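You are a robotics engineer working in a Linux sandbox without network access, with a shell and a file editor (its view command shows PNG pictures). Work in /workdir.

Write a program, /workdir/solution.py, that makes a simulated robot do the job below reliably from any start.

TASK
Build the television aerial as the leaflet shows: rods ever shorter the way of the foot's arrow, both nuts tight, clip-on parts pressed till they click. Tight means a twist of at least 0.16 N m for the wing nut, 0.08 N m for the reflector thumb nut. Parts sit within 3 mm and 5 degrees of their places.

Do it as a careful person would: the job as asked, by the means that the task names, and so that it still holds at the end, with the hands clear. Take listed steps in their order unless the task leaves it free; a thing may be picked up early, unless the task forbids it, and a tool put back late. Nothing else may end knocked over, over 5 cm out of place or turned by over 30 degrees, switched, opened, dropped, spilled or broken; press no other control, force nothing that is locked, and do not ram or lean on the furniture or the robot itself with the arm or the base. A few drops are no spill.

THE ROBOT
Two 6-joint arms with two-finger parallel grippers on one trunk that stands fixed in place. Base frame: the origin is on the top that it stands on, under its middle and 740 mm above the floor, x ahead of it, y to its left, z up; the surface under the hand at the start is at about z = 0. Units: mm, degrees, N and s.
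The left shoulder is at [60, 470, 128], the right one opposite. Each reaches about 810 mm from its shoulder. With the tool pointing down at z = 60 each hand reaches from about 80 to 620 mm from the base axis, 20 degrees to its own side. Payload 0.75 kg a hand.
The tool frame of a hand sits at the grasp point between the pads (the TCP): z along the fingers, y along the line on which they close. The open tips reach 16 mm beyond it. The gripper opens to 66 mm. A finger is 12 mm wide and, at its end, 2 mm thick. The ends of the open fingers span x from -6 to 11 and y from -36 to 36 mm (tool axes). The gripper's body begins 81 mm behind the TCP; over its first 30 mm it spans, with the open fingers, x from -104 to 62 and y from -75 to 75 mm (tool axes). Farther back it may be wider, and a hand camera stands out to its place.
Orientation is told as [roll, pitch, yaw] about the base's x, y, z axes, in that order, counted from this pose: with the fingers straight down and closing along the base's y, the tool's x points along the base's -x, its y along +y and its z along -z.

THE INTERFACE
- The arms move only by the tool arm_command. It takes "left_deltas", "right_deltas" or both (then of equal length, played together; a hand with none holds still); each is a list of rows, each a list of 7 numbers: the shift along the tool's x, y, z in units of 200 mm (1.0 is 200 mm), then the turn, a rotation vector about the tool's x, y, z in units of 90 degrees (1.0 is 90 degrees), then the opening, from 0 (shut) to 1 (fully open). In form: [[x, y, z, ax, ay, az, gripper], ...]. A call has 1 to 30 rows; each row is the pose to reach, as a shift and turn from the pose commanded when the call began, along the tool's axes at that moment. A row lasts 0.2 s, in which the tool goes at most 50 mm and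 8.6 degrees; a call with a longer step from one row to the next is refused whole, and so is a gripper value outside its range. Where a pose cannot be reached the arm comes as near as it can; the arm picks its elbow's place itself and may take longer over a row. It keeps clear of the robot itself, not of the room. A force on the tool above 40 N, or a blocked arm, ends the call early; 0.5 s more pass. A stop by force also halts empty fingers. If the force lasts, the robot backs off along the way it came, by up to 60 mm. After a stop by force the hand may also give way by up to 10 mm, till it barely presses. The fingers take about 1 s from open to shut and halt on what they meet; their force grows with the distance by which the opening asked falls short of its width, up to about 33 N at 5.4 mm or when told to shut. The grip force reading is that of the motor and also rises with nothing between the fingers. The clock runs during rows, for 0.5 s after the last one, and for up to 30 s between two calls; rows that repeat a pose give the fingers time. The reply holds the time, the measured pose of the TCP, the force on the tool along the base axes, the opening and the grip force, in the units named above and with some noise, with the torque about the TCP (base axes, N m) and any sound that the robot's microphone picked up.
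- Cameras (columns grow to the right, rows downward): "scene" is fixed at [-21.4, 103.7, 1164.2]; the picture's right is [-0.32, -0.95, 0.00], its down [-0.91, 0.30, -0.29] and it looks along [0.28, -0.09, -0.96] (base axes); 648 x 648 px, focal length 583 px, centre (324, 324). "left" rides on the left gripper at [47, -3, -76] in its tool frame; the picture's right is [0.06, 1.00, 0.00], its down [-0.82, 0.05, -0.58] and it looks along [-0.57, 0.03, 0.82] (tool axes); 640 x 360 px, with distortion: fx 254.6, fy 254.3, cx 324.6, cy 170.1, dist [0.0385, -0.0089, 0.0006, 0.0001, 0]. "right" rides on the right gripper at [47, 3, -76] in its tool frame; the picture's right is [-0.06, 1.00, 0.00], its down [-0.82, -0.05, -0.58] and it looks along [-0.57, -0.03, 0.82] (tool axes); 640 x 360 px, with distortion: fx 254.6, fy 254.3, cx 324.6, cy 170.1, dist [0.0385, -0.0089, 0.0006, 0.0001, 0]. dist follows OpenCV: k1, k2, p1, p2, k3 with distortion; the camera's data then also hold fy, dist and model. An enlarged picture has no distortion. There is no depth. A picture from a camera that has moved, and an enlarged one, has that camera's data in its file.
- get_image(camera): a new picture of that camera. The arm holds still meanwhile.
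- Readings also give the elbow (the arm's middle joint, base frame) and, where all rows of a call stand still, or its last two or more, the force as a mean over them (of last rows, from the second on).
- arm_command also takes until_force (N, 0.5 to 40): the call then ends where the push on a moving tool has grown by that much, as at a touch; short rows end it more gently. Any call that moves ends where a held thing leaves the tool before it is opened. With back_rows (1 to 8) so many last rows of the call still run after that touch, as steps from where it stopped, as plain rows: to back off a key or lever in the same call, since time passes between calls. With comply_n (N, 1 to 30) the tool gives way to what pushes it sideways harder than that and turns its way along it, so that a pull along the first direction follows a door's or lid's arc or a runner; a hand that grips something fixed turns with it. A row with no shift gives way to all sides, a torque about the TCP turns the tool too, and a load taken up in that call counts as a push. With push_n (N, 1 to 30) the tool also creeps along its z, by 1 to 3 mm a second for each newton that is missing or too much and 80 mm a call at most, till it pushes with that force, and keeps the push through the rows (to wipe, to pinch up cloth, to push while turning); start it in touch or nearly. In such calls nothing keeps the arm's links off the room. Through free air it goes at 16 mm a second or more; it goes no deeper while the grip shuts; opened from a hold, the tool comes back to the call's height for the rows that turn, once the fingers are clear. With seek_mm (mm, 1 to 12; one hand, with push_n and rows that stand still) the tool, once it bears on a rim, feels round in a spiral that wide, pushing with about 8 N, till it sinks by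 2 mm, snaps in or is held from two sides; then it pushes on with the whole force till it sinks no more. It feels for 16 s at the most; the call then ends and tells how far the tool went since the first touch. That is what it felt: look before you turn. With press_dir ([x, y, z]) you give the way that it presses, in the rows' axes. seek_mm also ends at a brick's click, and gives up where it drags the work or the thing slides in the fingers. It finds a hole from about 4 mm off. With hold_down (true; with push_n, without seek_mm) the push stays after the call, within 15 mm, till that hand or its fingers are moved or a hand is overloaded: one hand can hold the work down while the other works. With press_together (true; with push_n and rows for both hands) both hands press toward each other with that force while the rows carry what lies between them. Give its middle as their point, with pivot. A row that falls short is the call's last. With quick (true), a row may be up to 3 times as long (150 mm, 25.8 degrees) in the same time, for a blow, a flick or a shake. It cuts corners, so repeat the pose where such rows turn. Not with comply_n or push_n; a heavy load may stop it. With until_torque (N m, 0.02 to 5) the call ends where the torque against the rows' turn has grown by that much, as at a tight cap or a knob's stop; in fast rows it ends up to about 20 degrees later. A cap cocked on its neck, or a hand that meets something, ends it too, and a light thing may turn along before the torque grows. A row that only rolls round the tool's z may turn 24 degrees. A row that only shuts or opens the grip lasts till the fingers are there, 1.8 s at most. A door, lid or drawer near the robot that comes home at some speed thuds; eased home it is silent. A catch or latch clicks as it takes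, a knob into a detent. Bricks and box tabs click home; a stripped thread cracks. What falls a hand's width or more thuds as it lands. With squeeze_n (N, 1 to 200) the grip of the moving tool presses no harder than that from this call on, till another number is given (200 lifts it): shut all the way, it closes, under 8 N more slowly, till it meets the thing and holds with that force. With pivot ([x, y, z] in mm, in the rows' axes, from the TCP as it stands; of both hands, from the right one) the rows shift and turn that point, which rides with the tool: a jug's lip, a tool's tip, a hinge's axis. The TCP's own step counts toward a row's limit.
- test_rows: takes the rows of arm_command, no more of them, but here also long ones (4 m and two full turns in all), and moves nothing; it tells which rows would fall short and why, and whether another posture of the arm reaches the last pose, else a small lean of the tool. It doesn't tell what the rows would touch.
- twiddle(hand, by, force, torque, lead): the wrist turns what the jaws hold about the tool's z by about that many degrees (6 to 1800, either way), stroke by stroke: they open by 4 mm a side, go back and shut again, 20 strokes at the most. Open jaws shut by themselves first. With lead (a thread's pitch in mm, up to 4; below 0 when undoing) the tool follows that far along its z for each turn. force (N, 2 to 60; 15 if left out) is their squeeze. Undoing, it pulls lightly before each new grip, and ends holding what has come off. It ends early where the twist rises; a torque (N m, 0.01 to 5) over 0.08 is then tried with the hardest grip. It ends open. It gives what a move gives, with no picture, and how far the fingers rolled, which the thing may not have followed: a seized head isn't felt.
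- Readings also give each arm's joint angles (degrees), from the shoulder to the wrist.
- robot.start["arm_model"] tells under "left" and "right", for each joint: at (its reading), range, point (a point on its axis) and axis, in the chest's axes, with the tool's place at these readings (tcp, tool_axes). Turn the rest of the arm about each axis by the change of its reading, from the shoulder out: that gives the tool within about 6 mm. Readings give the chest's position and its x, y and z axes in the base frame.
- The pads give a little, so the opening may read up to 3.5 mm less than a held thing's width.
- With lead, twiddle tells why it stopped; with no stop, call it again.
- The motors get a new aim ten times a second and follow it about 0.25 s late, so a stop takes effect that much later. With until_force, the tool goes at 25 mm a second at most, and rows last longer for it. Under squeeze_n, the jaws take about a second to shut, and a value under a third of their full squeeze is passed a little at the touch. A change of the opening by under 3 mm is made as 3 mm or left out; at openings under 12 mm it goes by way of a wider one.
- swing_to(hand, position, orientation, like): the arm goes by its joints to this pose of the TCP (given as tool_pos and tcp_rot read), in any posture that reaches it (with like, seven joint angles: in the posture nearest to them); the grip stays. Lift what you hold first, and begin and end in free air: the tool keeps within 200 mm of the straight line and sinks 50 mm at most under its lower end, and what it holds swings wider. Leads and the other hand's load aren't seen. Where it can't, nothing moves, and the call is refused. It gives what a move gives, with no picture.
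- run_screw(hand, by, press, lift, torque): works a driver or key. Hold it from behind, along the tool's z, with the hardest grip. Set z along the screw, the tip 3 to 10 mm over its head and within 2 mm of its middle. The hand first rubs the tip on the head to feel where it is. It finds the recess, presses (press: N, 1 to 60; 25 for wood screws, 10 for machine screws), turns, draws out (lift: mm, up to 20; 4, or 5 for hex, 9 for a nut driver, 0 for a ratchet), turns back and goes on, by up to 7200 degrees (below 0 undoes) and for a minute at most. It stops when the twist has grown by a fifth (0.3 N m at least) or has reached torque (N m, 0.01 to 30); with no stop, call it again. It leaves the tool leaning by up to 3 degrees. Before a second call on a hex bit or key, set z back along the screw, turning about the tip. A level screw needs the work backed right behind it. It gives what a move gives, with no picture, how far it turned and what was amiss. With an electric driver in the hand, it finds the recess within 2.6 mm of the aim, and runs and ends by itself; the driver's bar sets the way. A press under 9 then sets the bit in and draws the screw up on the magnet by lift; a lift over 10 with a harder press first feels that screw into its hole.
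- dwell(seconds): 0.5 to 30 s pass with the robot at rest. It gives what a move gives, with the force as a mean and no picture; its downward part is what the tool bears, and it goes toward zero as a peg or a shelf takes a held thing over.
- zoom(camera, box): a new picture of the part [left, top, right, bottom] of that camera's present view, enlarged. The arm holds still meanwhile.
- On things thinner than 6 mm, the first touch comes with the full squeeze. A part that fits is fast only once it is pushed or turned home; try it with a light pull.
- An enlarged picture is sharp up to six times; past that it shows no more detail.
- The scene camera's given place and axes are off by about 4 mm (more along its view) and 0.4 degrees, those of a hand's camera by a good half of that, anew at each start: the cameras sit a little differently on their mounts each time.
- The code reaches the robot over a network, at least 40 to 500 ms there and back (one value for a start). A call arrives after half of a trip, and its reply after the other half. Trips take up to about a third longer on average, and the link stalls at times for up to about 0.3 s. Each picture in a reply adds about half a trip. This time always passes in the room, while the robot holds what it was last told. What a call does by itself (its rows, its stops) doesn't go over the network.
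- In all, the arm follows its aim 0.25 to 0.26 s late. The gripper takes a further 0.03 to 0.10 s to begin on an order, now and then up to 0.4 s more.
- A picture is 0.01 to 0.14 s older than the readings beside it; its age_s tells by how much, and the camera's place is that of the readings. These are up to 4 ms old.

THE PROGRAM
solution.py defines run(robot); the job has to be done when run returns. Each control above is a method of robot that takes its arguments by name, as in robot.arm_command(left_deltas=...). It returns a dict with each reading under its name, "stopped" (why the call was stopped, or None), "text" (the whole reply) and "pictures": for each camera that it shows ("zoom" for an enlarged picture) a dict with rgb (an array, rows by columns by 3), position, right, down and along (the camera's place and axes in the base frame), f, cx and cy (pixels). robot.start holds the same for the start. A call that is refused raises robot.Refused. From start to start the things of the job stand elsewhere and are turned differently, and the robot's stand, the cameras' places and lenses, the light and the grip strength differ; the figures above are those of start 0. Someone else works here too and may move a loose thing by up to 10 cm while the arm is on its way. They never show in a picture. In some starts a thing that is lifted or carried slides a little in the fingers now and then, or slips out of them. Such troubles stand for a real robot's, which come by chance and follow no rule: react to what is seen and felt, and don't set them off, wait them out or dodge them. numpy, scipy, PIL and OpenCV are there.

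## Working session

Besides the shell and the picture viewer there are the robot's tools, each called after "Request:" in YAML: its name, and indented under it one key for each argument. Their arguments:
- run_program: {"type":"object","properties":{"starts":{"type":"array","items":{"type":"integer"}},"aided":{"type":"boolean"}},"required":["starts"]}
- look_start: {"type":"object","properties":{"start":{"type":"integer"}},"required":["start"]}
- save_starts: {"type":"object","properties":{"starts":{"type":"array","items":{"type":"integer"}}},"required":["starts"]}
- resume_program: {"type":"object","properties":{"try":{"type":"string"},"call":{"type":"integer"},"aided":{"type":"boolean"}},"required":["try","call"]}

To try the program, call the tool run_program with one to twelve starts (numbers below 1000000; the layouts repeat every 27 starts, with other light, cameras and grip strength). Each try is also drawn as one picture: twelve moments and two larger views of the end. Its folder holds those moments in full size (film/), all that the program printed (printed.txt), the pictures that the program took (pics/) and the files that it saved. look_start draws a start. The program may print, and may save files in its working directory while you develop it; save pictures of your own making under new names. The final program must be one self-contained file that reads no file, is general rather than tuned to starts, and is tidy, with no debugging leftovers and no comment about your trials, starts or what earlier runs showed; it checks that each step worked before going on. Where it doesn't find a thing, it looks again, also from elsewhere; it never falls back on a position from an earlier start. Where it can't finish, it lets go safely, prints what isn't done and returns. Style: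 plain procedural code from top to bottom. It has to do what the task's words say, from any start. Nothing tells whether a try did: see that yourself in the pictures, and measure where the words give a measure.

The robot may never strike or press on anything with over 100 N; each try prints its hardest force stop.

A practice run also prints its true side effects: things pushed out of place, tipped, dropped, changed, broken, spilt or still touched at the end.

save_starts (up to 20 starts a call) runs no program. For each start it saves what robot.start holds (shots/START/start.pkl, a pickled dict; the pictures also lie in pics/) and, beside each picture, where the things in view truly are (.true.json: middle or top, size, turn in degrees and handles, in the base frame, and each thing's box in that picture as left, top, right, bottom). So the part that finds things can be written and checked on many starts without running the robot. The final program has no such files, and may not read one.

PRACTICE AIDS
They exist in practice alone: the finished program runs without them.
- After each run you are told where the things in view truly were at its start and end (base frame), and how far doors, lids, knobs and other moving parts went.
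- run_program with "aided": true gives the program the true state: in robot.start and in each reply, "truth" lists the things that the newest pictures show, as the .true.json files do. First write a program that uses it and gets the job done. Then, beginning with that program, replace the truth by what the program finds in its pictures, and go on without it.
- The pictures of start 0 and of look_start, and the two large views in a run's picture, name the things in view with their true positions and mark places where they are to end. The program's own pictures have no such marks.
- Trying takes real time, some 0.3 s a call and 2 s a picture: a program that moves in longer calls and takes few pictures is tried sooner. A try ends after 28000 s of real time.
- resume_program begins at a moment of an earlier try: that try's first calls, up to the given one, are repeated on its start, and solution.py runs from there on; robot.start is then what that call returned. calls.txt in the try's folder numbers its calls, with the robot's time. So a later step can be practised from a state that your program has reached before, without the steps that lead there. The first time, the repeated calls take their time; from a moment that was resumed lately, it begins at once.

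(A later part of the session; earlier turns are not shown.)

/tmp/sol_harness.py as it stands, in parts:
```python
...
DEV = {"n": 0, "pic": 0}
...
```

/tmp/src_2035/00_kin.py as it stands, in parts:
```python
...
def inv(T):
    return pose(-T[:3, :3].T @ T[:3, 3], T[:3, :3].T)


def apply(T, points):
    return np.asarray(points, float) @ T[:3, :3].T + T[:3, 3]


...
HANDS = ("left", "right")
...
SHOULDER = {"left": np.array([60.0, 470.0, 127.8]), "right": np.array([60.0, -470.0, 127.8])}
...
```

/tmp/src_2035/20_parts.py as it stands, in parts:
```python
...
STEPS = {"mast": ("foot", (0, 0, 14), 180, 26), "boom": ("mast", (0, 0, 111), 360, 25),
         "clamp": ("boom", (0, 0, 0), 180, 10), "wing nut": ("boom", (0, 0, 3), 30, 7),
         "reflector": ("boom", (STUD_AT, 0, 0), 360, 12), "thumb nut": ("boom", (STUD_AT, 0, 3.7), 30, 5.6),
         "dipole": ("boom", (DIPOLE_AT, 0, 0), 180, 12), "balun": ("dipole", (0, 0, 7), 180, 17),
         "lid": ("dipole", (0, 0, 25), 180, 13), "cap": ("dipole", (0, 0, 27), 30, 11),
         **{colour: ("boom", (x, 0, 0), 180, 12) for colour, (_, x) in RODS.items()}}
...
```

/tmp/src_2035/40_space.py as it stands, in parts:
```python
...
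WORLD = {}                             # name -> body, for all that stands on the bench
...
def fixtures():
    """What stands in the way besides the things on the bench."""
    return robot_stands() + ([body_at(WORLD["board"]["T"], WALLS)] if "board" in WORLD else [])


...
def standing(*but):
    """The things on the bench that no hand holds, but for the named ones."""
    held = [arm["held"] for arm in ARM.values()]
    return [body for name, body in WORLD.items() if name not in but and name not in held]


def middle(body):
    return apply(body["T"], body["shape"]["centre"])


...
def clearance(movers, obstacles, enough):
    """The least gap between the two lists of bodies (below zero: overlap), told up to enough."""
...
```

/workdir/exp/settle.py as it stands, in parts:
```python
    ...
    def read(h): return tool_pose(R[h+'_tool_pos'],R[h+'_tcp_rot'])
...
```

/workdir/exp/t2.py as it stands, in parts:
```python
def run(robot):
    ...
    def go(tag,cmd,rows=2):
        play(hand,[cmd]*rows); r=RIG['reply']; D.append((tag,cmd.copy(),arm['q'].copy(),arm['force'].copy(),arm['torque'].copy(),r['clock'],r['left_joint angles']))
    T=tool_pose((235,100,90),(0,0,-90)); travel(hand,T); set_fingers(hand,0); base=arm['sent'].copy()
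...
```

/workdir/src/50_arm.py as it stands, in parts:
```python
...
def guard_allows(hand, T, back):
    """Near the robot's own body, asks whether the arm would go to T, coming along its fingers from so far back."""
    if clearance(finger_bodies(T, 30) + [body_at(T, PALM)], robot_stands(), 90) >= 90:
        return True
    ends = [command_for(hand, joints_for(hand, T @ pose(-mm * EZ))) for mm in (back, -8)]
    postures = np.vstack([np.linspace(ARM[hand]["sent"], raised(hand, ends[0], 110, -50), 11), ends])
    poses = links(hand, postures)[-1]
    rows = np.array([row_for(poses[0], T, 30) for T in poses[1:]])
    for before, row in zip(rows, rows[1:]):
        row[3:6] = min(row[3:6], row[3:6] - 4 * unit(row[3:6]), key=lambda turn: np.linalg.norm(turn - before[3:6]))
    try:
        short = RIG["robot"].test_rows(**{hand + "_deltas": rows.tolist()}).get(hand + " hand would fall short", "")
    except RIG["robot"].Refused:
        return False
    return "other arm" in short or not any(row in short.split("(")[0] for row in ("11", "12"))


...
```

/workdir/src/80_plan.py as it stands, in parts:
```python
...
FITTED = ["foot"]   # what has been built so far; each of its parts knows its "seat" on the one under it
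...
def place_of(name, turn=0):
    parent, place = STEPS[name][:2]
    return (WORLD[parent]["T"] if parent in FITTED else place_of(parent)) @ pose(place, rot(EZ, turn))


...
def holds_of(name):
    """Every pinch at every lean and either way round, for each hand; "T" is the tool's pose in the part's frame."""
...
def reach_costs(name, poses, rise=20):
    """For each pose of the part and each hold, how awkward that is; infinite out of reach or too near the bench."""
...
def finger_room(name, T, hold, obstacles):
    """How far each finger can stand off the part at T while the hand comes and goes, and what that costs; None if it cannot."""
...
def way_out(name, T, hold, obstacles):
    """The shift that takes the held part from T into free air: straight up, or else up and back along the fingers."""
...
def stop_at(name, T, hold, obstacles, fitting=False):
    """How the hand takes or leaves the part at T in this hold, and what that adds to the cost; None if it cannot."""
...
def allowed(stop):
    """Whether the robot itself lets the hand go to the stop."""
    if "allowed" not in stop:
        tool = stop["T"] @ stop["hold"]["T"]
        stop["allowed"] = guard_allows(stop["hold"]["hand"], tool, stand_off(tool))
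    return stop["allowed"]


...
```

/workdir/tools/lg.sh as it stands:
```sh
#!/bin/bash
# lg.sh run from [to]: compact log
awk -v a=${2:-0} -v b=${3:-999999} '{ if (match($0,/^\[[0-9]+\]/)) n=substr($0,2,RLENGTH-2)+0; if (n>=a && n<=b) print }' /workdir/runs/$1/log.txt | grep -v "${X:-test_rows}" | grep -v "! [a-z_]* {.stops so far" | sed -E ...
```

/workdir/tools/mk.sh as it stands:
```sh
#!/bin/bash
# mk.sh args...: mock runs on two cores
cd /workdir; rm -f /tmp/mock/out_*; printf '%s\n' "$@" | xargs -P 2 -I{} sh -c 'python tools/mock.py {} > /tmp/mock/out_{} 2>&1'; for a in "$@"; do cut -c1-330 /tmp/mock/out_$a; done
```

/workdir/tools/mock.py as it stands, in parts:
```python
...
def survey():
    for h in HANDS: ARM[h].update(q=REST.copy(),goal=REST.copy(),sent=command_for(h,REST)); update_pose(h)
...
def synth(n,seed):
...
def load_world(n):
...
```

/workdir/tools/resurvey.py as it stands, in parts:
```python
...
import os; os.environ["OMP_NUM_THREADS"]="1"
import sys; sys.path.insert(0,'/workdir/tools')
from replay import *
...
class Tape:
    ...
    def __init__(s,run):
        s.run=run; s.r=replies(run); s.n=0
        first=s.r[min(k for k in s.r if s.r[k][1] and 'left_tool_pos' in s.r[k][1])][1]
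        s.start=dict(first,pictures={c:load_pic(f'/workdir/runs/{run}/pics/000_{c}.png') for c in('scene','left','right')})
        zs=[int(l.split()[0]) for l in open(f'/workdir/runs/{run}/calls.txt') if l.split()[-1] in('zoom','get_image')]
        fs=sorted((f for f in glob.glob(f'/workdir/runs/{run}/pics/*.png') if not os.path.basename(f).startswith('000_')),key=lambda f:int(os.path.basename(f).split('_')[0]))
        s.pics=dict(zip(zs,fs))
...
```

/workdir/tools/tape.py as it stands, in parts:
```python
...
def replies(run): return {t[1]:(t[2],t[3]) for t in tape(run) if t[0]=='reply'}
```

Request:
run_program:
  starts: [74,75,79,76,77,78,80,102]

```text
start 74: the program ran to its end; ended at 2319 s after 1320 calls; force stops 0; side effects: none; picture: runs/056_start74/film.png
truly, at the start (base frame, mm): aerial boom middle [205.0, 120.0, 20.0], turned -90.0 degrees; boom clamp middle [18.0, -163.0, 6.0], turned -43.0 degrees; reflector grid middle [360.0, 525.0, 58.0], turned -90.0 degrees; balun board middle [517.0, 424.0, 22.0], turned -13.0 degrees; aerial mast middle [217.0, 353.0, 19.0], turned -116.0 degrees; wing nut middle [463.0, -311.0, 15.0], turned 62.0 degrees; red aerial rod middle [385.0, -230.0, 21.0], turned -90.0 degrees; orange aerial rod middle [385.0, -125.0, 21.0], turned -90.0 degrees; yellow aerial rod middle [271.0, -310.0, 15.0], turned -89.0 degrees; green aerial rod middle [385.0, -195.0, 21.0], turned -90.0 degrees; blue aerial rod middle [385.0, -265.0, 21.0], turned -90.0 degrees; white aerial rod middle [385.0, -160.0, 21.0], turned -90.0 degrees; reflector thumb nut middle [179.0, -264.0, 15.0], turned 58.0 degrees; dipole loop middle [360.0, 450.0, 26.0], turned -90.0 degrees; grey dipole lid middle [340.0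, 375.0, 13.0], turned -142.0 degrees; red dust cap middle [385.0, 579.0, 17.0], turned -89.0 degrees
truly, at the end (base frame, mm): aerial boom middle [364.0, 131.0, 130.0], turned -90.0 degrees; boom clamp middle [365.0, 131.0, 131.0], turned 90.0 degrees; reflector grid middle [365.0, 315.0, 171.0], turned -90.0 degrees; balun board middle [365.0, 251.0, 156.0], turned 90.0 degrees; aerial mast middle [365.0, 130.0, 83.0], turned 90.0 degrees; wing nut middle [365.0, 130.0, 145.0], turned -67.0 degrees; red aerial rod middle [364.0, 186.0, 134.0], turned -90.0 degrees; orange aerial rod middle [364.0, 87.0, 134.0], turned 90.0 degrees; yellow aerial rod middle [364.0, 47.0, 134.0], turned 89.0 degrees; green aerial rod middle [364.0, 7.0, 134.0], turned -91.0 degrees; blue aerial rod middle [364.0, -32.0, 134.0], turned 90.0 degrees; white aerial rod middle [364.0, -70.0, 134.0], turned -90.0 degrees; reflector thumb nut middle [364.0, 301.0, 143.0], turned 121.0 degrees; dipole loop middle [364.0, 251.0, 139.0], turned 90.0 degrees; grey dipole lid middle [364.0, 251.0, 155.0], turned -90.0 degrees; red dust cap middle [364.0, 251.0, 169.0], turned 82.0 degrees
The aerial is built.
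calls 1320 cpu 294

start 75: the program ran to its end; ended at 2607 s after 1567 calls; force stops 0; side effects: none; picture: runs/056_start75/film.png
truly, at the start (base frame, mm): aerial boom middle [205.0, 120.0, 20.0], turned -90.0 degrees; boom clamp middle [160.0, -81.0, 11.0], turned -22.0 degrees; reflector grid middle [422.0, 509.0, 58.0], turned -90.0 degrees; balun board middle [407.0, 367.0, 24.0], turned 18.0 degrees; aerial mast middle [194.0, 381.0, 19.0], turned -13.0 degrees; wing nut middle [162.0, -216.0, 7.0], turned -2.0 degrees; red aerial rod middle [385.0, -230.0, 21.0], turned -90.0 degrees; orange aerial rod middle [351.0, -106.0, 15.0], turned -65.0 degrees; yellow aerial rod middle [385.0, -300.0, 21.0], turned -90.0 degrees; green aerial rod middle [385.0, -195.0, 21.0], turned -90.0 degrees; blue aerial rod middle [385.0, -265.0, 21.0], turned -90.0 degrees; white aerial rod middle [385.0, -160.0, 21.0], turned -90.0 degrees; reflector thumb nut middle [231.0, -302.0, 15.0], turned -33.0 degrees; dipole loop middle [360.0, 450.0, 26.0], turned -90.0 degrees; grey dipole lid middle [294.0, 359.0, 13.0], turned -175.0 degrees; red dust cap middle [418.0, 600.0, 7.0], turned 176.0 degrees
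truly, at the end (base frame, mm): aerial boom middle [365.0, 130.0, 130.0], turned -90.0 degrees; boom clamp middle [365.0, 130.0, 131.0], turned 90.0 degrees; reflector grid middle [366.0, 314.0, 171.0], turned -90.0 degrees; balun board middle [366.0, 249.0, 156.0], turned 90.0 degrees; aerial mast middle [365.0, 130.0, 83.0], turned 90.0 degrees; wing nut middle [365.0, 130.0, 145.0], turned 55.0 degrees; red aerial rod middle [365.0, 185.0, 134.0], turned 90.0 degrees; orange aerial rod middle [365.0, 86.0, 134.0], turned 90.0 degrees; yellow aerial rod middle [365.0, 46.0, 134.0], turned 90.0 degrees; green aerial rod middle [364.0, 6.0, 134.0], turned -91.0 degrees; blue aerial rod middle [364.0, -33.0, 134.0], turned 90.0 degrees; white aerial rod middle [364.0, -71.0, 134.0], turned 89.0 degrees; reflector thumb nut middle [366.0, 300.0, 143.0], turned -92.0 degrees; dipole loop middle [366.0, 250.0, 139.0], turned -91.0 degrees; grey dipole lid middle [366.0, 250.0, 155.0], turned -90.0 degrees; red dust cap middle [366.0, 250.0, 169.0], turned 67.0 degrees
The aerial is built.
calls 1567 cpu 350

start 79: the program ran to its end; ended at 2700 s after 1478 calls; force stops 0; side effects: none; picture: runs/056_start79/film.png
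truly, at the start (base frame, mm): aerial boom middle [205.0, 20.0, 20.0], turned -90.0 degrees; boom clamp middle [76.0, -273.0, 6.0], turned 15.0 degrees; reflector grid middle [319.0, 424.0, 58.0], turned 93.0 degrees; balun board middle [400.0, 285.0, 24.0], turned -90.0 degrees; aerial mast middle [225.0, 285.0, 69.0], turned -90.0 degrees; wing nut middle [246.0, -342.0, 15.0], turned 161.0 degrees; red aerial rod middle [450.0, -324.0, 15.0], turned -33.0 degrees; orange aerial rod middle [456.0, -219.0, 15.0], turned 78.0 degrees; yellow aerial rod middle [385.0, -400.0, 21.0], turned -90.0 degrees; green aerial rod middle [385.0, -295.0, 21.0], turned -90.0 degrees; blue aerial rod middle [385.0, -365.0, 21.0], turned -90.0 degrees; white aerial rod middle [261.0, -244.0, 15.0], turned -8.0 degrees; reflector thumb nut middle [160.0, -298.0, 7.0], turned -124.0 degrees; dipole loop middle [360.0, 350.0, 26.0], turned -90.0 degrees; grey dipole lid middle [342.0, 277.0, 13.0], turned -11.0 degrees; red dust cap middle [434.0, 494.0, 7.0], turned 0.0 degrees
truly, at the end (base frame, mm): aerial boom middle [366.0, 29.0, 130.0], turned -91.0 degrees; boom clamp middle [366.0, 30.0, 131.0], turned -91.0 degrees; reflector grid middle [368.0, 213.0, 171.0], turned -91.0 degrees; balun board middle [367.0, 149.0, 156.0], turned 89.0 degrees; aerial mast middle [366.0, 30.0, 83.0], turned 90.0 degrees; wing nut middle [366.0, 30.0, 145.0], turned 86.0 degrees; red aerial rod middle [366.0, 84.0, 134.0], turned 89.0 degrees; orange aerial rod middle [365.0, -15.0, 134.0], turned -91.0 degrees; yellow aerial rod middle [364.0, -55.0, 134.0], turned 89.0 degrees; green aerial rod middle [364.0, -95.0, 134.0], turned 89.0 degrees; blue aerial rod middle [364.0, -134.0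, 134.0], turned 89.0 degrees; white aerial rod middle [363.0, -172.0, 134.0], turned 89.0 degrees; reflector thumb nut middle [368.0, 199.0, 143.0], turned -134.0 degrees; dipole loop middle [367.0, 149.0, 139.0], turned 89.0 degrees; grey dipole lid middle [367.0, 149.0, 155.0], turned -91.0 degrees; red dust cap middle [367.0, 149.0, 169.0], turned -69.0 degrees
The aerial is built.
calls 1478 cpu 355

start 76: the program ran to its end; ended at 3263 s after 1439 calls; force stops 0; side effects: none; picture: runs/056_start76/film.png
truly, at the start (base frame, mm): aerial boom middle [186.0, -98.0, 20.0], turned -112.0 degrees; boom clamp middle [203.0, -535.0, 9.0], turned 118.0 degrees; reflector grid middle [360.0, 325.0, 58.0], turned -90.0 degrees; balun board middle [377.0, 183.0, 24.0], turned -76.0 degrees; aerial mast middle [146.0, 261.0, 15.0], turned 161.0 degrees; wing nut middle [201.0, -423.0, 15.0], turned 82.0 degrees; red aerial rod middle [385.0, -430.0, 21.0], turned -90.0 degrees; orange aerial rod middle [350.0, -318.0, 15.0], turned -38.0 degrees; yellow aerial rod middle [323.0, -510.0, 15.0], turned 64.0 degrees; green aerial rod middle [385.0, -395.0, 21.0], turned -90.0 degrees; blue aerial rod middle [385.0, -465.0, 21.0], turned -90.0 degrees; white aerial rod middle [385.0, -360.0, 21.0], turned -90.0 degrees; reflector thumb nut middle [162.0, -376.0, 8.0], turned -93.0 degrees; dipole loop middle [360.0, 250.0, 26.0], turned -90.0 degrees; grey dipole lid middle [315.0, 185.0, 13.0], turned -90.0 degrees; red dust cap middle [508.0, 199.0, 17.0], turned 169.0 degrees
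truly, at the end (base frame, mm): aerial boom middle [365.0, -70.0, 130.0], turned -90.0 degrees; boom clamp middle [365.0, -70.0, 131.0], turned -89.0 degrees; reflector grid middle [365.0, 115.0, 171.0], turned -90.0 degrees; balun board middle [365.0, 50.0, 156.0], turned -90.0 degrees; aerial mast middle [365.0, -70.0, 83.0], turned 90.0 degrees; wing nut middle [365.0, -70.0, 145.0], turned 122.0 degrees; red aerial rod middle [365.0, -15.0, 134.0], turned 90.0 degrees; orange aerial rod middle [365.0, -114.0, 134.0], turned 90.0 degrees; yellow aerial rod middle [365.0, -154.0, 134.0], turned 90.0 degrees; green aerial rod middle [365.0, -194.0, 134.0], turned 90.0 degrees; blue aerial rod middle [365.0, -233.0, 134.0], turned 90.0 degrees; white aerial rod middle [365.0, -271.0, 134.0], turned 90.0 degrees; reflector thumb nut middle [365.0, 100.0, 143.0], turned -57.0 degrees; dipole loop middle [365.0, 50.0, 139.0], turned 90.0 degrees; grey dipole lid middle [365.0, 50.0, 155.0], turned -90.0 degrees; red dust cap middle [365.0, 50.0, 169.0], turned 159.0 degrees
The aerial is built.
calls 1439 cpu 353

start 77: the program ran to its end; ended at 2283 s after 1292 calls; force stops 0; side effects: none; picture: runs/056_start77/film.png
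truly, at the start (base frame, mm): aerial boom middle [205.0, 20.0, 20.0], turned -90.0 degrees; boom clamp middle [103.0, -206.0, 6.0], turned 53.0 degrees; reflector grid middle [360.0, 425.0, 58.0], turned -90.0 degrees; balun board middle [459.0, 286.0, 24.0], turned -81.0 degrees; aerial mast middle [124.0, 296.0, 11.0], turned -16.0 degrees; wing nut middle [181.0, -321.0, 15.0], turned 167.0 degrees; red aerial rod middle [385.0, -330.0, 21.0], turned -90.0 degrees; orange aerial rod middle [385.0, -225.0, 21.0], turned -90.0 degrees; yellow aerial rod middle [385.0, -400.0, 21.0], turned -90.0 degrees; green aerial rod middle [385.0, -295.0, 21.0], turned -90.0 degrees; blue aerial rod middle [385.0, -365.0, 21.0], turned -90.0 degrees; white aerial rod middle [385.0, -260.0, 21.0], turned -90.0 degrees; reflector thumb nut middle [182.0, -271.0, 15.0], turned 98.0 degrees; dipole loop middle [360.0, 350.0, 26.0], turned -90.0 degrees; grey dipole lid middle [365.0, 275.0, 13.0], turned -117.0 degrees; red dust cap middle [504.0, 327.0, 17.0], turned 82.0 degrees
truly, at the end (base frame, mm): aerial boom middle [365.0, 29.0, 130.0], turned -90.0 degrees; boom clamp middle [365.0, 30.0, 131.0], turned 91.0 degrees; reflector grid middle [364.0, 214.0, 171.0], turned -90.0 degrees; aerial mast middle [365.0, 29.0, 83.0], turned 91.0 degrees; wing nut middle [365.0, 29.0, 144.0], turned 9.0 degrees; red aerial rod middle [364.0, 84.0, 134.0], turned 91.0 degrees; orange aerial rod middle [365.0, -15.0, 134.0], turned 91.0 degrees; yellow aerial rod middle [365.0, -55.0, 134.0], turned -90.0 degrees; green aerial rod middle [366.0, -95.0, 134.0], turned 90.0 degrees; blue aerial rod middle [366.0, -134.0, 134.0], turned 91.0 degrees; white aerial rod middle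 [366.0, -172.0, 134.0], turned 90.0 degrees; reflector thumb nut middle [363.0, 199.0, 143.0], turned 10.0 degrees; dipole loop middle [364.0, 149.0, 139.0], turned 90.0 degrees; grey dipole lid middle [364.0, 149.0, 155.0], turned -90.0 degrees; red dust cap middle [364.0, 149.0, 169.0], turned -23.0 degrees; white lead plug middle [246.0, -493.0, 13.0], turned 0.0 degrees
The aerial is built.
calls 1292 cpu 316

start 78: the program ran to its end; ended at 2828 s after 1558 calls; force stops 0; side effects: none; picture: runs/056_start78/film.png
truly, at the start (base frame, mm): aerial boom middle [205.0, 20.0, 20.0], turned -90.0 degrees; boom clamp middle [47.0, -199.0, 6.0], turned -177.0 degrees; reflector grid middle [360.0, 425.0, 58.0], turned -90.0 degrees; balun board middle [362.0, 267.0, 24.0], turned 68.0 degrees; aerial mast middle [149.0, 290.0, 16.0], turned 137.0 degrees; wing nut middle [273.0, -275.0, 15.0], turned 118.0 degrees; red aerial rod middle [385.0, -330.0, 21.0], turned -90.0 degrees; orange aerial rod middle [342.0, -194.0, 15.0], turned -90.0 degrees; yellow aerial rod middle [334.0, -400.0, 15.0], turned -7.0 degrees; green aerial rod middle [385.0, -295.0, 21.0], turned -90.0 degrees; blue aerial rod middle [385.0, -365.0, 21.0], turned -90.0 degrees; white aerial rod middle [467.0, -249.0, 15.0], turned 92.0 degrees; reflector thumb nut middle [184.0, -394.0, 15.0], turned 45.0 degrees; dipole loop middle [360.0, 350.0, 26.0], turned -90.0 degrees; grey dipole lid middle [287.0, 253.0, 13.0], turned -103.0 degrees; red dust cap middle [427.0, 302.0, 17.0], turned 168.0 degrees
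truly, at the end (base frame, mm): aerial boom middle [365.0, 29.0, 130.0], turned -89.0 degrees; boom clamp middle [365.0, 29.0, 131.0], turned 91.0 degrees; reflector grid middle [363.0, 214.0, 171.0], turned -89.0 degrees; balun board middle [364.0, 149.0, 156.0], turned 91.0 degrees; aerial mast middle [365.0, 30.0, 83.0], turned 90.0 degrees; wing nut middle [365.0, 30.0, 145.0], turned 100.0 degrees; red aerial rod middle [365.0, 84.0, 134.0], turned -89.0 degrees; orange aerial rod middle [366.0, -15.0, 134.0], turned 90.0 degrees; yellow aerial rod middle [366.0, -55.0, 134.0], turned 91.0 degrees; green aerial rod middle [367.0, -95.0, 134.0], turned 90.0 degrees; blue aerial rod middle [367.0, -134.0, 134.0], turned 90.0 degrees; white aerial rod middle [367.0, -172.0, 134.0], turned 91.0 degrees; reflector thumb nut middle [363.0, 199.0, 143.0], turned 145.0 degrees; dipole loop middle [364.0, 149.0, 139.0], turned 91.0 degrees; grey dipole lid middle [364.0, 149.0, 155.0], turned 91.0 degrees; red dust cap middle [364.0, 149.0, 169.0], turned -89.0 degrees
[79] mast: the fingers do not get to the mast
[1079] orange: the right arm was stopped: stopped in row 7 (right hand): the held thing left the tool; the commanded pose is now the measured one
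The aerial is built.
calls 1558 cpu 380

start 80: the program ran to its end; ended at 2416 s after 1218 calls; force stops 0; side effects: none; picture: runs/056_start80/film.png
truly, at the start (base frame, mm): aerial boom middle [182.0, -52.0, 20.0], turned 98.0 degrees; boom clamp middle [285.0, -439.0, 9.0], turned -62.0 degrees; reflector grid middle [359.0, 468.0, 58.0], turned 91.0 degrees; balun board middle [400.0, 285.0, 24.0], turned -90.0 degrees; aerial mast middle [188.0, 264.0, 19.0], turned -155.0 degrees; wing nut middle [193.0, -410.0, 15.0], turned 64.0 degrees; red aerial rod middle [385.0, -330.0, 21.0], turned -90.0 degrees; orange aerial rod middle [385.0, -225.0, 21.0], turned -90.0 degrees; yellow aerial rod middle [385.0, -400.0, 21.0], turned -90.0 degrees; green aerial rod middle [385.0, -295.0, 21.0], turned -90.0 degrees; blue aerial rod middle [385.0, -365.0, 21.0], turned -90.0 degrees; white aerial rod middle [385.0, -260.0, 21.0], turned -90.0 degrees; reflector thumb nut middle [161.0, -299.0, 7.0], turned 86.0 degrees; dipole loop middle [317.0, 372.0, 26.0], turned 100.0 degrees; grey dipole lid middle [323.0, 264.0, 13.0], turned 84.0 degrees; red dust cap middle [501.0, 299.0, 17.0], turned 61.0 degrees
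truly, at the end (base frame, mm): aerial boom middle [365.0, 30.0, 130.0], turned -90.0 degrees; boom clamp middle [365.0, 30.0, 131.0], turned 91.0 degrees; reflector grid middle [364.0, 214.0, 171.0], turned -90.0 degrees; balun board middle [364.0, 150.0, 156.0], turned 90.0 degrees; aerial mast middle [365.0, 30.0, 83.0], turned 90.0 degrees; wing nut middle [365.0, 30.0, 145.0], turned -93.0 degrees; red aerial rod middle [365.0, 85.0, 134.0], turned -90.0 degrees; orange aerial rod middle [365.0, -14.0, 134.0], turned 90.0 degrees; yellow aerial rod middle [365.0, -54.0, 134.0], turned 90.0 degrees; green aerial rod middle [365.0, -94.0, 134.0], turned 90.0 degrees; blue aerial rod middle [366.0, -133.0, 134.0], turned 90.0 degrees; white aerial rod middle [366.0, -171.0, 134.0], turned 90.0 degrees; reflector thumb nut middle [364.0, 200.0, 143.0], turned 9.0 degrees; dipole loop middle [364.0, 150.0, 139.0], turned -90.0 degrees; grey dipole lid middle [364.0, 150.0, 155.0], turned -90.0 degrees; red dust cap middle [364.0, 150.0, 169.0], turned -37.0 degrees
The aerial is built.
calls 1218 cpu 287

start 102: the program ran to its end; ended at 2686 s after 1610 calls; force stops 0; side effects: none; picture: runs/056_start102/film.png
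truly, at the start (base frame, mm): aerial boom middle [205.0, 120.0, 20.0], turned -90.0 degrees; boom clamp middle [160.0, -81.0, 11.0], turned -22.0 degrees; reflector grid middle [422.0, 509.0, 58.0], turned -90.0 degrees; balun board middle [407.0, 367.0, 24.0], turned 18.0 degrees; aerial mast middle [194.0, 381.0, 19.0], turned -13.0 degrees; wing nut middle [162.0, -216.0, 7.0], turned -2.0 degrees; red aerial rod middle [385.0, -230.0, 21.0], turned -90.0 degrees; orange aerial rod middle [351.0, -106.0, 15.0], turned -65.0 degrees; yellow aerial rod middle [385.0, -300.0, 21.0], turned -90.0 degrees; green aerial rod middle [385.0, -195.0, 21.0], turned -90.0 degrees; blue aerial rod middle [385.0, -265.0, 21.0], turned -90.0 degrees; white aerial rod middle [385.0, -160.0, 21.0], turned -90.0 degrees; reflector thumb nut middle [231.0, -302.0, 15.0], turned -33.0 degrees; dipole loop middle [360.0, 450.0, 26.0], turned -90.0 degrees; grey dipole lid middle [294.0, 359.0, 13.0], turned -175.0 degrees; red dust cap middle [418.0, 600.0, 7.0], turned 176.0 degrees
truly, at the end (base frame, mm): aerial boom middle [365.0, 130.0, 130.0], turned -90.0 degrees; boom clamp middle [365.0, 130.0, 131.0], turned 90.0 degrees; reflector grid middle [364.0, 314.0, 171.0], turned -90.0 degrees; balun board middle [365.0, 250.0, 156.0], turned 90.0 degrees; aerial mast middle [365.0, 130.0, 83.0], turned 90.0 degrees; wing nut middle [365.0, 130.0, 145.0], turned -92.0 degrees; red aerial rod middle [365.0, 185.0, 134.0], turned 90.0 degrees; orange aerial rod middle [365.0, 86.0, 134.0], turned 90.0 degrees; yellow aerial rod middle [365.0, 46.0, 134.0], turned 90.0 degrees; green aerial rod middle [365.0, 6.0, 134.0], turned -90.0 degrees; blue aerial rod middle [365.0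, -33.0, 134.0], turned 90.0 degrees; white aerial rod middle [365.0, -71.0, 134.0], turned 90.0 degrees; reflector thumb nut middle [364.0, 300.0, 143.0], turned -99.0 degrees; dipole loop middle [364.0, 250.0, 139.0], turned 90.0 degrees; grey dipole lid middle [364.0, 250.0, 155.0], turned -90.0 degrees; red dust cap middle [364.0, 250.0, 169.0], turned -151.0 degrees
[260] mast: the mast does not lie as it did
[504] wing nut: the left arm was stopped: stopped in row 19 (left hand): the held thing left the tool; the commanded pose is now the measured one
The aerial is built.
calls 1610 cpu 370
```

```bash
cd /workdir && ls resume.txt 2>/dev/null; grep -n "FAILED" runs/056*/log.txt | cut -c1-200; W=220 tools/lg.sh 056_start78 60 125
```

```text
runs/056_start102/log.txt:148:[260] FAILED mast the mast does not lie as it did
runs/056_start102/log.txt:302:[504] FAILED wing nut the left arm was stopped: stopped in row 19 (left hand): the held thing left the tool; the commanded pose is now the measured one
runs/056_start78/log.txt:22:[79] FAILED mast the fingers do not get to the mast
runs/056_start78/log.txt:524:[1079] FAILED orange the right arm was stopped: stopped in row 7 (right hand): the held thing left the tool; the commanded pose is now the measured one
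[64] observe Q0.79 left d[-0.44 -1.17 -0.54]/0.4 mast:0.79x1460 moved [-1.4 -1.71 -0.8 ]/0.7
[64] recognise mast {'score': 1.01, 'support': 0.72, 'colour': 0.75, 'shown': 1.0} off [2.5 2.5]
[64] observe Q0.79 left d[ 0.02 -0.01 0.04]/0.0 mast:0.79x1460 moved [-1.35 -1.77 -2.45]/2.8
[64] < inspect True
[65] > plan mast True
[66] < plan leg(left w20/32 at [105. 243. 9.] lean 35 up 0.1 out 40 q12 -> left w20/32 at [365. 29. 22.] lean 50 up 1.0 out 1 q36 last True)
[66] > pick_up mast left w20/32 at [105. 243. 9.] lean 35 up 0.1 out 40 q12
[71] observe Q0.92 left d[-0.42 -2.61 0.49]/0.9 mast:0.92x1432 moved [ 0.89 -0.12 0.34]/0.4
[73] ! arm_command {'left hand out of reach, approached as far as the arm can': "row 12 (row 12: the arm would meet the robot's body; short by 3.0 mm and 0.0 degrees)"}
[73] settle 1 calls, miss [-0.9 -0.23 -3. ] 0.3 bias [-0.05 -0.09 0.04 -0.09 0.03 -0.01] F [-0.2 -0.6 2.4]
[74] ! arm_command {'left hand out of reach, approached as far as the arm can': "row 1 (row 1: the arm would meet the robot's body; short by 6.0 mm and 1.0 degrees)"}
[75] ! arm_command {'left hand out of reach, approached as far as the arm can': "row 1 (row 1: the arm would meet the robot's body; short by 5.0 mm and 1.0 degrees)"}
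[77] ! arm_command {'left hand out of reach, approached as far as the arm can': "row 1 (row 1: the arm would meet the robot's body; short by 3.0 mm and 0.0 degrees)"}
[78] ! arm_command {'left hand out of reach, approached as far as the arm can': "row 1 (row 1: the arm would meet the robot's body; short by 4.0 mm and 1.0 degrees)"}
[79] ! arm_command {'left hand out of reach, approached as far as the arm can': "row 1 (row 1: the arm would meet the robot's body; short by 3.0 mm and 1.0 degrees)"}
[79] settle 6 calls, miss [ -0.13 0.68 -18.25] 0.4 bias [-0.05 -0.09 0.04 -0.09 0.03 -0.01] F [1.9 0.7 2.3]
[79] < pick_up TROUBLE the fingers do not get to the mast
[79] < do_step TROUBLE the fingers do not get to the mast
[79] FAILED mast the fingers do not get to the mast
[79] checkpoint fail1
[79] > let_go left 35.8
[81] > do_step mast 1
[81] > take_stock
[90] AERIAL moved [0. 0.] 0.35
[91] > inspect mast
[98] observe Q0.74 left d[-0.95 -0.52 -0.43]/0.2 mast:0.74x1500 moved [-0.48 0.18 -0.53]/0.8
[98] recognise mast {'score': 0.98, 'support': 0.75, 'colour': 0.7, 'shown': 1.0} off [1.9 2.3]
[98] observe Q0.74 left d[-0. -0.02 0.05]/0.0 mast:0.74x1500 moved [-1.19 -1.26 -2.11]/1.9
[98] < inspect True
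[99] > plan mast True
[101] < plan leg(left w20/32 at [106. 243. 8.] lean 24 up 0.1 out 40 q12 -> left w20/32 at [365. 29. 22.] lean 60 up 1.0 out 1 q35 last True)
[101] > pick_up mast left w20/32 at [106. 243. 8.] lean 24 up 0.1 out 40 q12
[106] observe Q0.91 left d[-0.6 -2.68 -0.04]/0.5 mast:0.91x1440 moved [0.84 0.52 0.11]/0.5
[108] settle 1 calls, miss [-0.58 1.31 -0.16] 0.2 bias [-0.01 -0.12 0.02 -0.15 0.06 0.11] F [-0.3 -0.2 -1.9]
[110] settle 2 calls, miss [-0. 0.72 0.05] 0.5 bias [-0.01 -0.12 0.02 -0.15 0.06 0.11] F [0.9 0.3 0.9]
[114] observe Q0.83 left d[0.19 1.49 0.81]/0.3 mast:0.83x866 
[114] grip [-0.16 0.16 0.16] [ 0.31 -0.12 -0.89] width 18.9
[119] > lower_into_place left 180 4.0
[123] observe Q0.74 left d[-0.94 -1.5 0.21]/0.4 right d[ 2.09 -0.33 -0.24]/0.4 foot:0.79x1618 mast:0.86x1090 
[123] grip [-3.69 0.13 2.76] [ 0.08 0.99 -0.06] width 18.9
```

View /workdir/runs/056_start78/film.png

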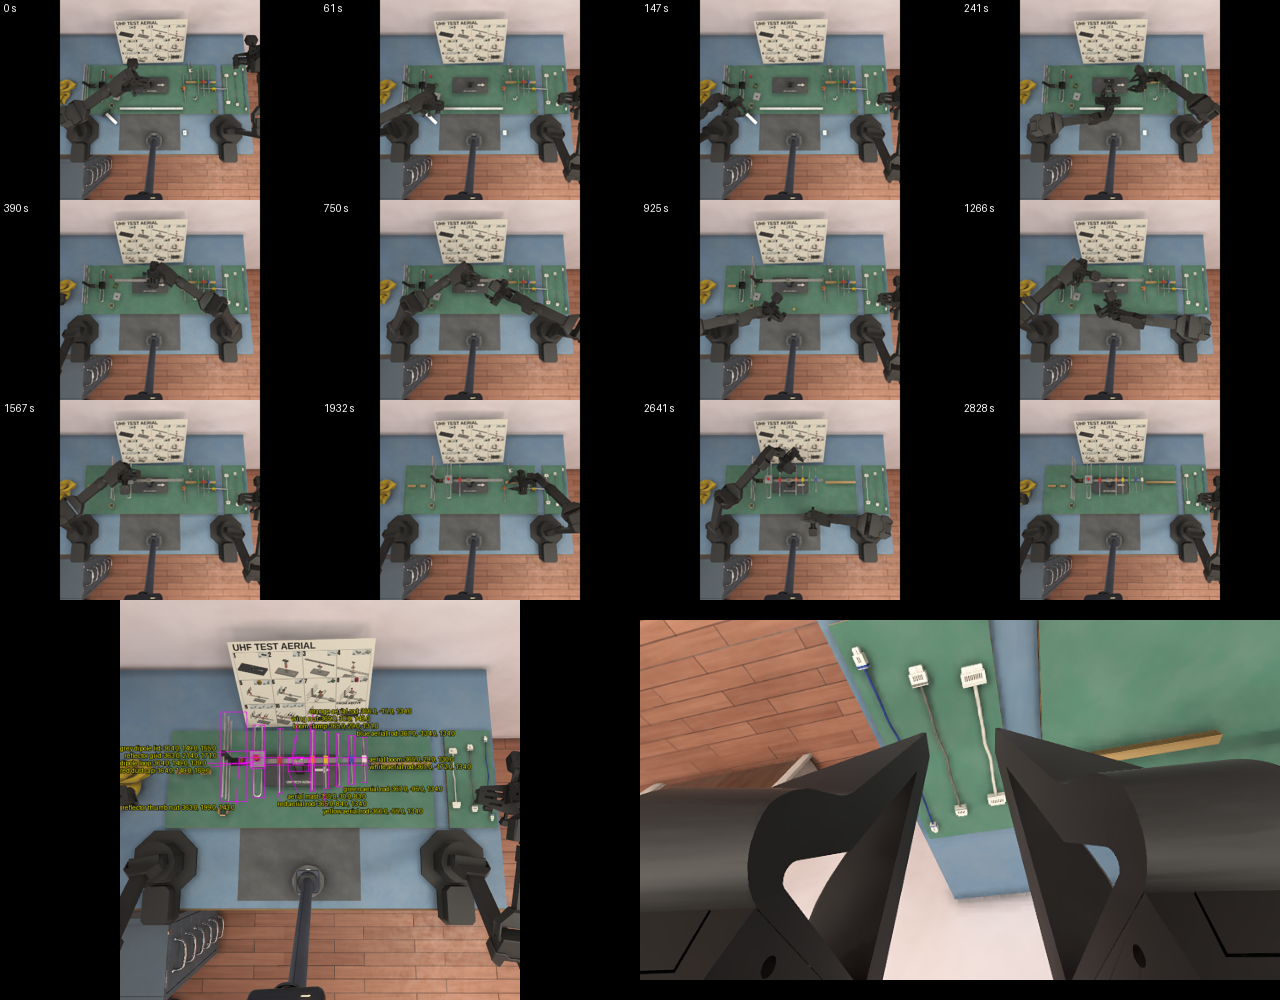

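```bash
cd /workdir && cat tools/tape.py; python - <<'EOF'
import sys; sys.path.insert(0,'/workdir/tools')
from tape import *
R=replies('056_start78')
for n in (65,66,67,68,69,70,72,73,74,100,101):
    r=R[n]; print(n, str(r)[:420] if r[0]=='test_rows' else (r[0], {k:v for k,v in r[1].items() if k in('left_tool_pos','left_tcp_rot','left_joint angles','left_grip_width')} if r[1] else None))
EOF
grep -c "robot's body" runs/05[036]*/log.txt | grep -v ":0"; grep -h "arm_command.*robot's body" runs/05[036]*/log.txt | wc -l;  grep "arm_command.*robot's body" runs/05[036]*/log.txt | cut -c1-60 | head -40
```

```text
import pickle
def tape(run):
    f=open(f'/workdir/runs/{run}/tape.pkl','rb'); out=[]
    while True:
        try: out.append(pickle.load(f))
        except EOFError: return out
def replies(run): return {t[1]:(t[2],t[3]) for t in tape(run) if t[0]=='reply'}
65 ('test_rows', {'stopped': None, 'every row is in reach': ''})
66 ('test_rows', {'stopped': None, 'every row is in reach': ''})
67 ('swing_to', {'left_tool_pos': [230.6, 352.5, 138.5], 'left_tcp_rot': [-17.9, -7.0, -121.2], 'left_grip_width': 65.9, 'left_joint angles': [28.9, -13.5, 0.0, 124.2, 5.9, 87.5, -94.7]})
68 ('arm_command', {'left_tool_pos': [153.0, 302.2, 55.6], 'left_tcp_rot': [2.4, -32.1, -139.6], 'left_grip_width': 65.9, 'left_joint angles': [28.8, -15.7, 0.0, 149.6, 35.6, 61.3, -131.8]})
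69 ('zoom', {})
70 ('zoom', {})
72 ('arm_command', {'left_tool_pos': [153.2, 302.0, 55.5], 'left_tcp_rot': [2.5, -32.0, -139.6], 'left_grip_width': 31.8, 'left_joint angles': [28.8, -15.7, 0.0, 149.6, 35.6, 61.2, -131.8]})
73 ('arm_command', {'left_tool_pos': [143.2, 292.8, 34.2], 'left_tcp_rot': [2.6, -32.1, -139.4], 'left_grip_width': 31.8, 'left_joint angles': [32.7, -12.1, 0.0, 152.3, 39.7, 54.5, -133.9]})
74 ('arm_command', {'left_tool_pos': [143.1, 292.8, 34.1], 'left_tcp_rot': [2.6, -32.1, -139.4], 'left_grip_width': 31.8, 'left_joint angles': [32.7, -12.0, 0.0, 152.3, 39.7, 54.5, -133.9]})
100 ('test_rows', {'stopped': None, 'every row is in reach': ''})
101 ('test_rows', {'stopped': None, 'every row is in reach': ''})
runs/050_start115/log.txt:4
runs/050_start117/log.txt:24
runs/050_start144/log.txt:40
runs/050_start152/log.txt:1
runs/050_start167/log.txt:48
runs/050_start176/log.txt:40
runs/050_start43/log.txt:6
runs/050_start59/log.txt:48
runs/050_start63/log.txt:46
runs/050_start98/log.txt:19
runs/053_start20/log.txt:2
runs/053_start21/log.txt:64
runs/053_start25/log.txt:1
runs/053_start47/log.txt:2
runs/053_start48/log.txt:74
runs/056_start102/log.txt:93
runs/056_start75/log.txt:101
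runs/056_start76/log.txt:17
runs/056_start78/log.txt:14
runs/056_start80/log.txt:16
6
runs/056_start78/log.txt:[73]    ! arm_command {'left hand o
runs/056_start78/log.txt:[74]    ! arm_command {'left hand o
runs/056_start78/log.txt:[75]    ! arm_command {'left hand o
runs/056_start78/log.txt:[77]    ! arm_command {'left hand o
runs/056_start78/log.txt:[78]    ! arm_command {'left hand o
runs/056_start78/log.txt:[79]    ! arm_command {'left hand o
```

```bash
cd /workdir && cp solution.py /tmp/sol_056.py && (tools/mk.sh $(for s in $(seq 102 131); do a=(0 5 20 0 11 3 9 21 0 7); echo ${a[$((s%10))]}:$s; done) > /tmp/mk1.txt 2>&1); cat /tmp/mk1.txt
```

```text
Still running in the background as job /tmp/bash_jobs.1000/222de2ca6262 (pid 18416).
```

```bash
cd /workdir; ls /tmp/mock/out_* | wc -l; for f in $(ls -tr /tmp/mock/out_*); do cut -c1-260 $f; done
```

```text
28
--- 20:102
calls 895 cpu 128 picks 26 aside [] nowhere [] explored 2 hits {('left', None, 'board', 'pick_up'): -2.9}
--- 0:103
calls 876 cpu 137 picks 25 aside [] nowhere [] explored 0 hits {}
--- 11:104
calls 902 cpu 124 picks 26 aside [] nowhere [] explored 0 hits {('left', None, 'board', 'pick_up'): -2.7}
--- 3:105
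calls 882 cpu 149 picks 25 aside ['blue', 'white'] nowhere [] explored 0 hits {}
--- 9:106
[84] clamp: there is no way to take the clamp
[89] clamp: there is no way to take the clamp
[93] clamp: there is no way to take the clamp
[97] clamp: there is no way to take the clamp
given up after boom
calls 97 cpu 47 picks 2 aside [] nowhere [] explored 0 hits {}
--- 0:108
[125] wing nut: there is no way to take the wing nut
[130] wing nut: there is no way to take the wing nut
[134] wing nut: there is no way to take the wing nut
[138] wing nut: there is no way to take the wing nut
given up after clamp
calls 138 cpu 32 picks 3 aside [] nowhere [] explored 0 hits {}
--- 21:107
calls 867 cpu 106 picks 24 aside [] nowhere ['go_and_look', 'go_and_look'] explored 0 hits {}
--- 7:109
[260] thumb nut: there is no way to take the thumb nut
[266] thumb nut: there is no way to take the thumb nut
[270] thumb nut: there is no way to take the thumb nut
[274] thumb nut: there is no way to take the thumb nut
given up after reflector
calls 274 cpu 127 picks 7 aside [] nowhere [] explored 0 hits {('left', None, 'board', 'pick_up'): -2.7}
--- 0:110
[299] thumb nut: there is no way to take the thumb nut
[304] thumb nut: there is no way to take the thumb nut
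[308] thumb nut: there is no way to take the thumb nut
[312] thumb nut: there is no way to take the thumb nut
given up after reflector
calls 312 cpu 126 picks 9 aside [] nowhere [] explored 0 hits {('left', None, 'board', 'pick_up'): -2.6}
--- 5:111
calls 770 cpu 94 picks 20 aside ['red'] nowhere [] explored 0 hits {}
--- 20:112
calls 933 cpu 106 picks 27 aside ['reflector'] nowhere [] explored 1 hits {}
--- 0:113
calls 855 cpu 83 picks 24 aside ['lid'] nowhere [] explored 2 hits {}
--- 11:114
calls 837 cpu 80 picks 23 aside [] nowhere [] explored 2 hits {}
--- 3:115
calls 846 cpu 132 picks 24 aside ['yellow'] nowhere [] explored 0 hits {}
--- 21:117
[225] wing nut: there is no way to take the wing nut
[230] wing nut: there is no way to take the wing nut
[234] wing nut: there is no way to take the wing nut
[238] wing nut: there is no way to take the wing nut
given up after clamp
calls 238 cpu 51 picks 7 aside ['reflector', 'reflector'] nowhere [] explored 0 hits {}
--- 9:116
[258] thumb nut: there is no way to take the thumb nut
[264] thumb nut: there is no way to take the thumb nut
[268] thumb nut: there is no way to take the thumb nut
[272] thumb nut: there is no way to take the thumb nut
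given up after reflector
calls 272 cpu 130 picks 7 aside [] nowhere [] explored 0 hits {}
--- 7:119
calls 837 cpu 102 picks 24 aside ['blue'] nowhere [] explored 0 hits {}
--- 0:118
calls 803 cpu 130 picks 22 aside [] nowhere [] explored 0 hits {}
--- 5:121
[120] wing nut: there is no way to take the wing nut
[125] wing nut: there is no way to take the wing nut
[129] wing nut: there is no way to take the wing nut
[133] wing nut: there is no way to take the wing nut
given up after clamp
calls 133 cpu 54 picks 3 aside [] nowhere [] explored 0 hits {}
--- 0:120
calls 832 cpu 144 picks 23 aside [] nowhere [] explored 0 hits {('left', None, 'board', 'pick_up'): -2.6}
--- 20:122
calls 829 cpu 125 picks 23 aside [] nowhere [] explored 1 hits {('right', None, 'tray', 'pick_up'): -2.7}
--- 11:124
[146] wing nut: there is no way to take the wing nut
[152] wing nut: there is no way to take the wing nut
[156] wing nut: there is no way to take the wing nut
[160] wing nut: there is no way to take the wing nut
given up after clamp
calls 160 cpu 58 picks 4 aside [] nowhere [] explored 0 hits {}
--- 0:123
calls 967 cpu 147 picks 28 aside ['yellow', 'blue', 'white'] nowhere [] explored 0 hits {}
--- 3:125
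calls 840 cpu 98 picks 24 aside [] nowhere [] explored 0 hits {}
--- 9:126
[661] blue: there is no way to take the blue
[668] blue: there is no way to take the blue
[673] blue: there is no way to take the blue
[678] blue: there is no way to take the blue
given up after green
calls 678 cpu 134 picks 17 aside [] nowhere [] explored 1 hits {}
--- 0:128
--- 21:127
calls 880 cpu 115 picks 24 aside ['blue', 'yellow'] nowhere [] explored 2 hits {}
--- 7:129
```

```bash
cd /workdir && cat > /tmp/why.py <<'EOF'
import sys; args=sys.argv[1:]; sys.argv=['x']
exec(open('/workdir/tools/mock.py').read().split("if __name__")[0])
from collections import Counter
LOG=open('/tmp/mock/logdbg.txt','w'); DEV.update(n=0,most=3)
import matplotlib; matplotlib.use('Agg')
for a in args:
    n,s,name=a.split(':'); n=int(n); load_world(n); synth(n,int(s)); survey()
    for k in STEPS:
        if k==name: break
        WORLD[k]['T']=place_of(k); FITTED.append(k)
    T=WORLD[name]['T']; B=inv(WORLD['board']['T'])
    print('---',a,'at',middle(WORLD[name]).round(),'board',apply(B,middle(WORLD[name])).round(),'R z-row',T[2,:3].round(2),'shoulder dist',[round(np.linalg.norm((middle(WORLD[name])-SHOULDER[h])[:2])) for h in HANDS])
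    print('   near',{k:round(float(clearance([WORLD[name]],[b],40)),1) for k,b in {**WORLD,**{f'fix{i}':b for i,b in enumerate(fixtures())}}.items() if k!=name and clearance([WORLD[name]],[b],40)<40})
    c=reach_costs(name,T[None])[0]; H=holds_of(name); obs=standing(name)+fixtures(); why=Counter()
    for i in np.flatnonzero(np.isfinite(c)):
        h=H[i]
        if not finger_room(name,T,h,obs): why['room',h['hand'],h['width']]+=1
        elif way_out(name,T,h,obs) is None: why['out',h['hand'],h['width']]+=1
        elif not allowed(stop_at(name,T,h,obs)): why['guard',h['hand'],h['width']]+=1
        else: why['OK',h['hand'],h['width']]+=1
    print('  ',dict(why))
EOF
python -c "import matplotlib" 2>&1; sed -i "/matplotlib/d" /tmp/why.py; python /tmp/why.py "9:106:clamp" "0:108:wing nut" "7:109:thumb nut" "0:110:thumb nut" "21:117:wing nut" "9:116:thumb nut" "5:121:wing nut" "11:124:wing nut" "9:126:blue"; cat /tmp/mock/out_0:128 /tmp/mock/out_7:129 /tmp/mock/out_0:130 /tmp/mock/out_5:131
```

```text
Traceback (most recent call last):
  File "<string>", line 1, in <module>
    import matplotlib
ModuleNotFoundError: No module named 'matplotlib'
--- 9:106:clamp at [  81. -337.    6.] board [ 269. -260.    6.] R z-row [-0.01  0.01  1.  ] shoulder dist [807, 135]
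   near {'fix2': 5.4}
   {('guard', 'right', 22): 20, ('room', 'right', 22): 9, ('room', 'right', 30): 15, ('guard', 'right', 30): 24}
--- 0:108:wing nut at [ 226. -423.    7.] board [ 456. -114.    6.] R z-row [0.31 0.95 0.02] shoulder dist [908, 173]
   near {'board': -0.4, 'tray': 23.0, 'thumb nut': 23.1}
   {('room', 'right', 14): 8}
--- 7:109:thumb nut at [ 175. -401.   15.] board [ 329. -166.   15.] R z-row [0.01 0.01 1.  ] shoulder dist [878, 134]
   near {'board': -0.3, 'white': 8.9, 'fix2': 20.8}
   {('room', 'right', 16.1): 107, ('guard', 'right', 16.1): 55}
--- 0:110:thumb nut at [ 177. -475.   15.] board [ 508. -163.   15.] R z-row [ 0.02 -0.    1.  ] shoulder dist [952, 117]
   near {'tray': -0.0, 'fix2': 8.0}
   {('room', 'right', 16.1): 96, ('guard', 'right', 16.1): 60}
--- 21:117:wing nut at [ 242. -332.    7.] board [459. -93.   6.] R z-row [ 0.29  0.96 -0.02] shoulder dist [823, 228]
   near {'board': -0.4, 'tray': 20.7, 'yellow': 35.5}
   {('room', 'right', 14): 7}
--- 9:116:thumb nut at [  98. -356.    7.] board [ 288. -243.    7.] R z-row [-0.01 -0.03  1.  ] shoulder dist [826, 120]
   near {'fix2': 6.3}
   {('room', 'right', 16.1): 96, ('guard', 'right', 16.1): 34}
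--- 5:121:wing nut at [ 188. -433.   14.] board [ 358. -157.   13.] R z-row [-0.    0.85 -0.53] shoulder dist [912, 133]
   near {'board': -0.2, 'fix2': 13.8}
   {('room', 'right', 35.5): 19, ('guard', 'right', 35.5): 5, ('room', 'right', 14): 3, ('guard', 'right', 14): 1}
--- 11:124:wing nut at [ 201. -444.   14.] board [ 263. -149.   14.] R z-row [-0.    0.85 -0.53] shoulder dist [925, 143]
   near {'board': 0.0, 'thumb nut': 22.2, 'fix2': 6.9}
   {('room', 'right', 35.5): 18, ('guard', 'right', 35.5): 2, ('room', 'right', 14): 4, ('guard', 'right', 14): 1}
--- 9:126:blue at [ 164. -354.   13.] board [ 286. -177.   13.] R z-row [-0.82 -0.01 -0.57] shoulder dist [830, 156]
   near {'board': 0.7, 'fix2': 8.0}
   {('guard', 'right', 21.9): 32, ('room', 'right', 21.9): 19}
--- 0:128
--- 7:129cat: '/tmp/mock/out_0:130': No such file or directory
cat: '/tmp/mock/out_5:131': No such file or directory
```

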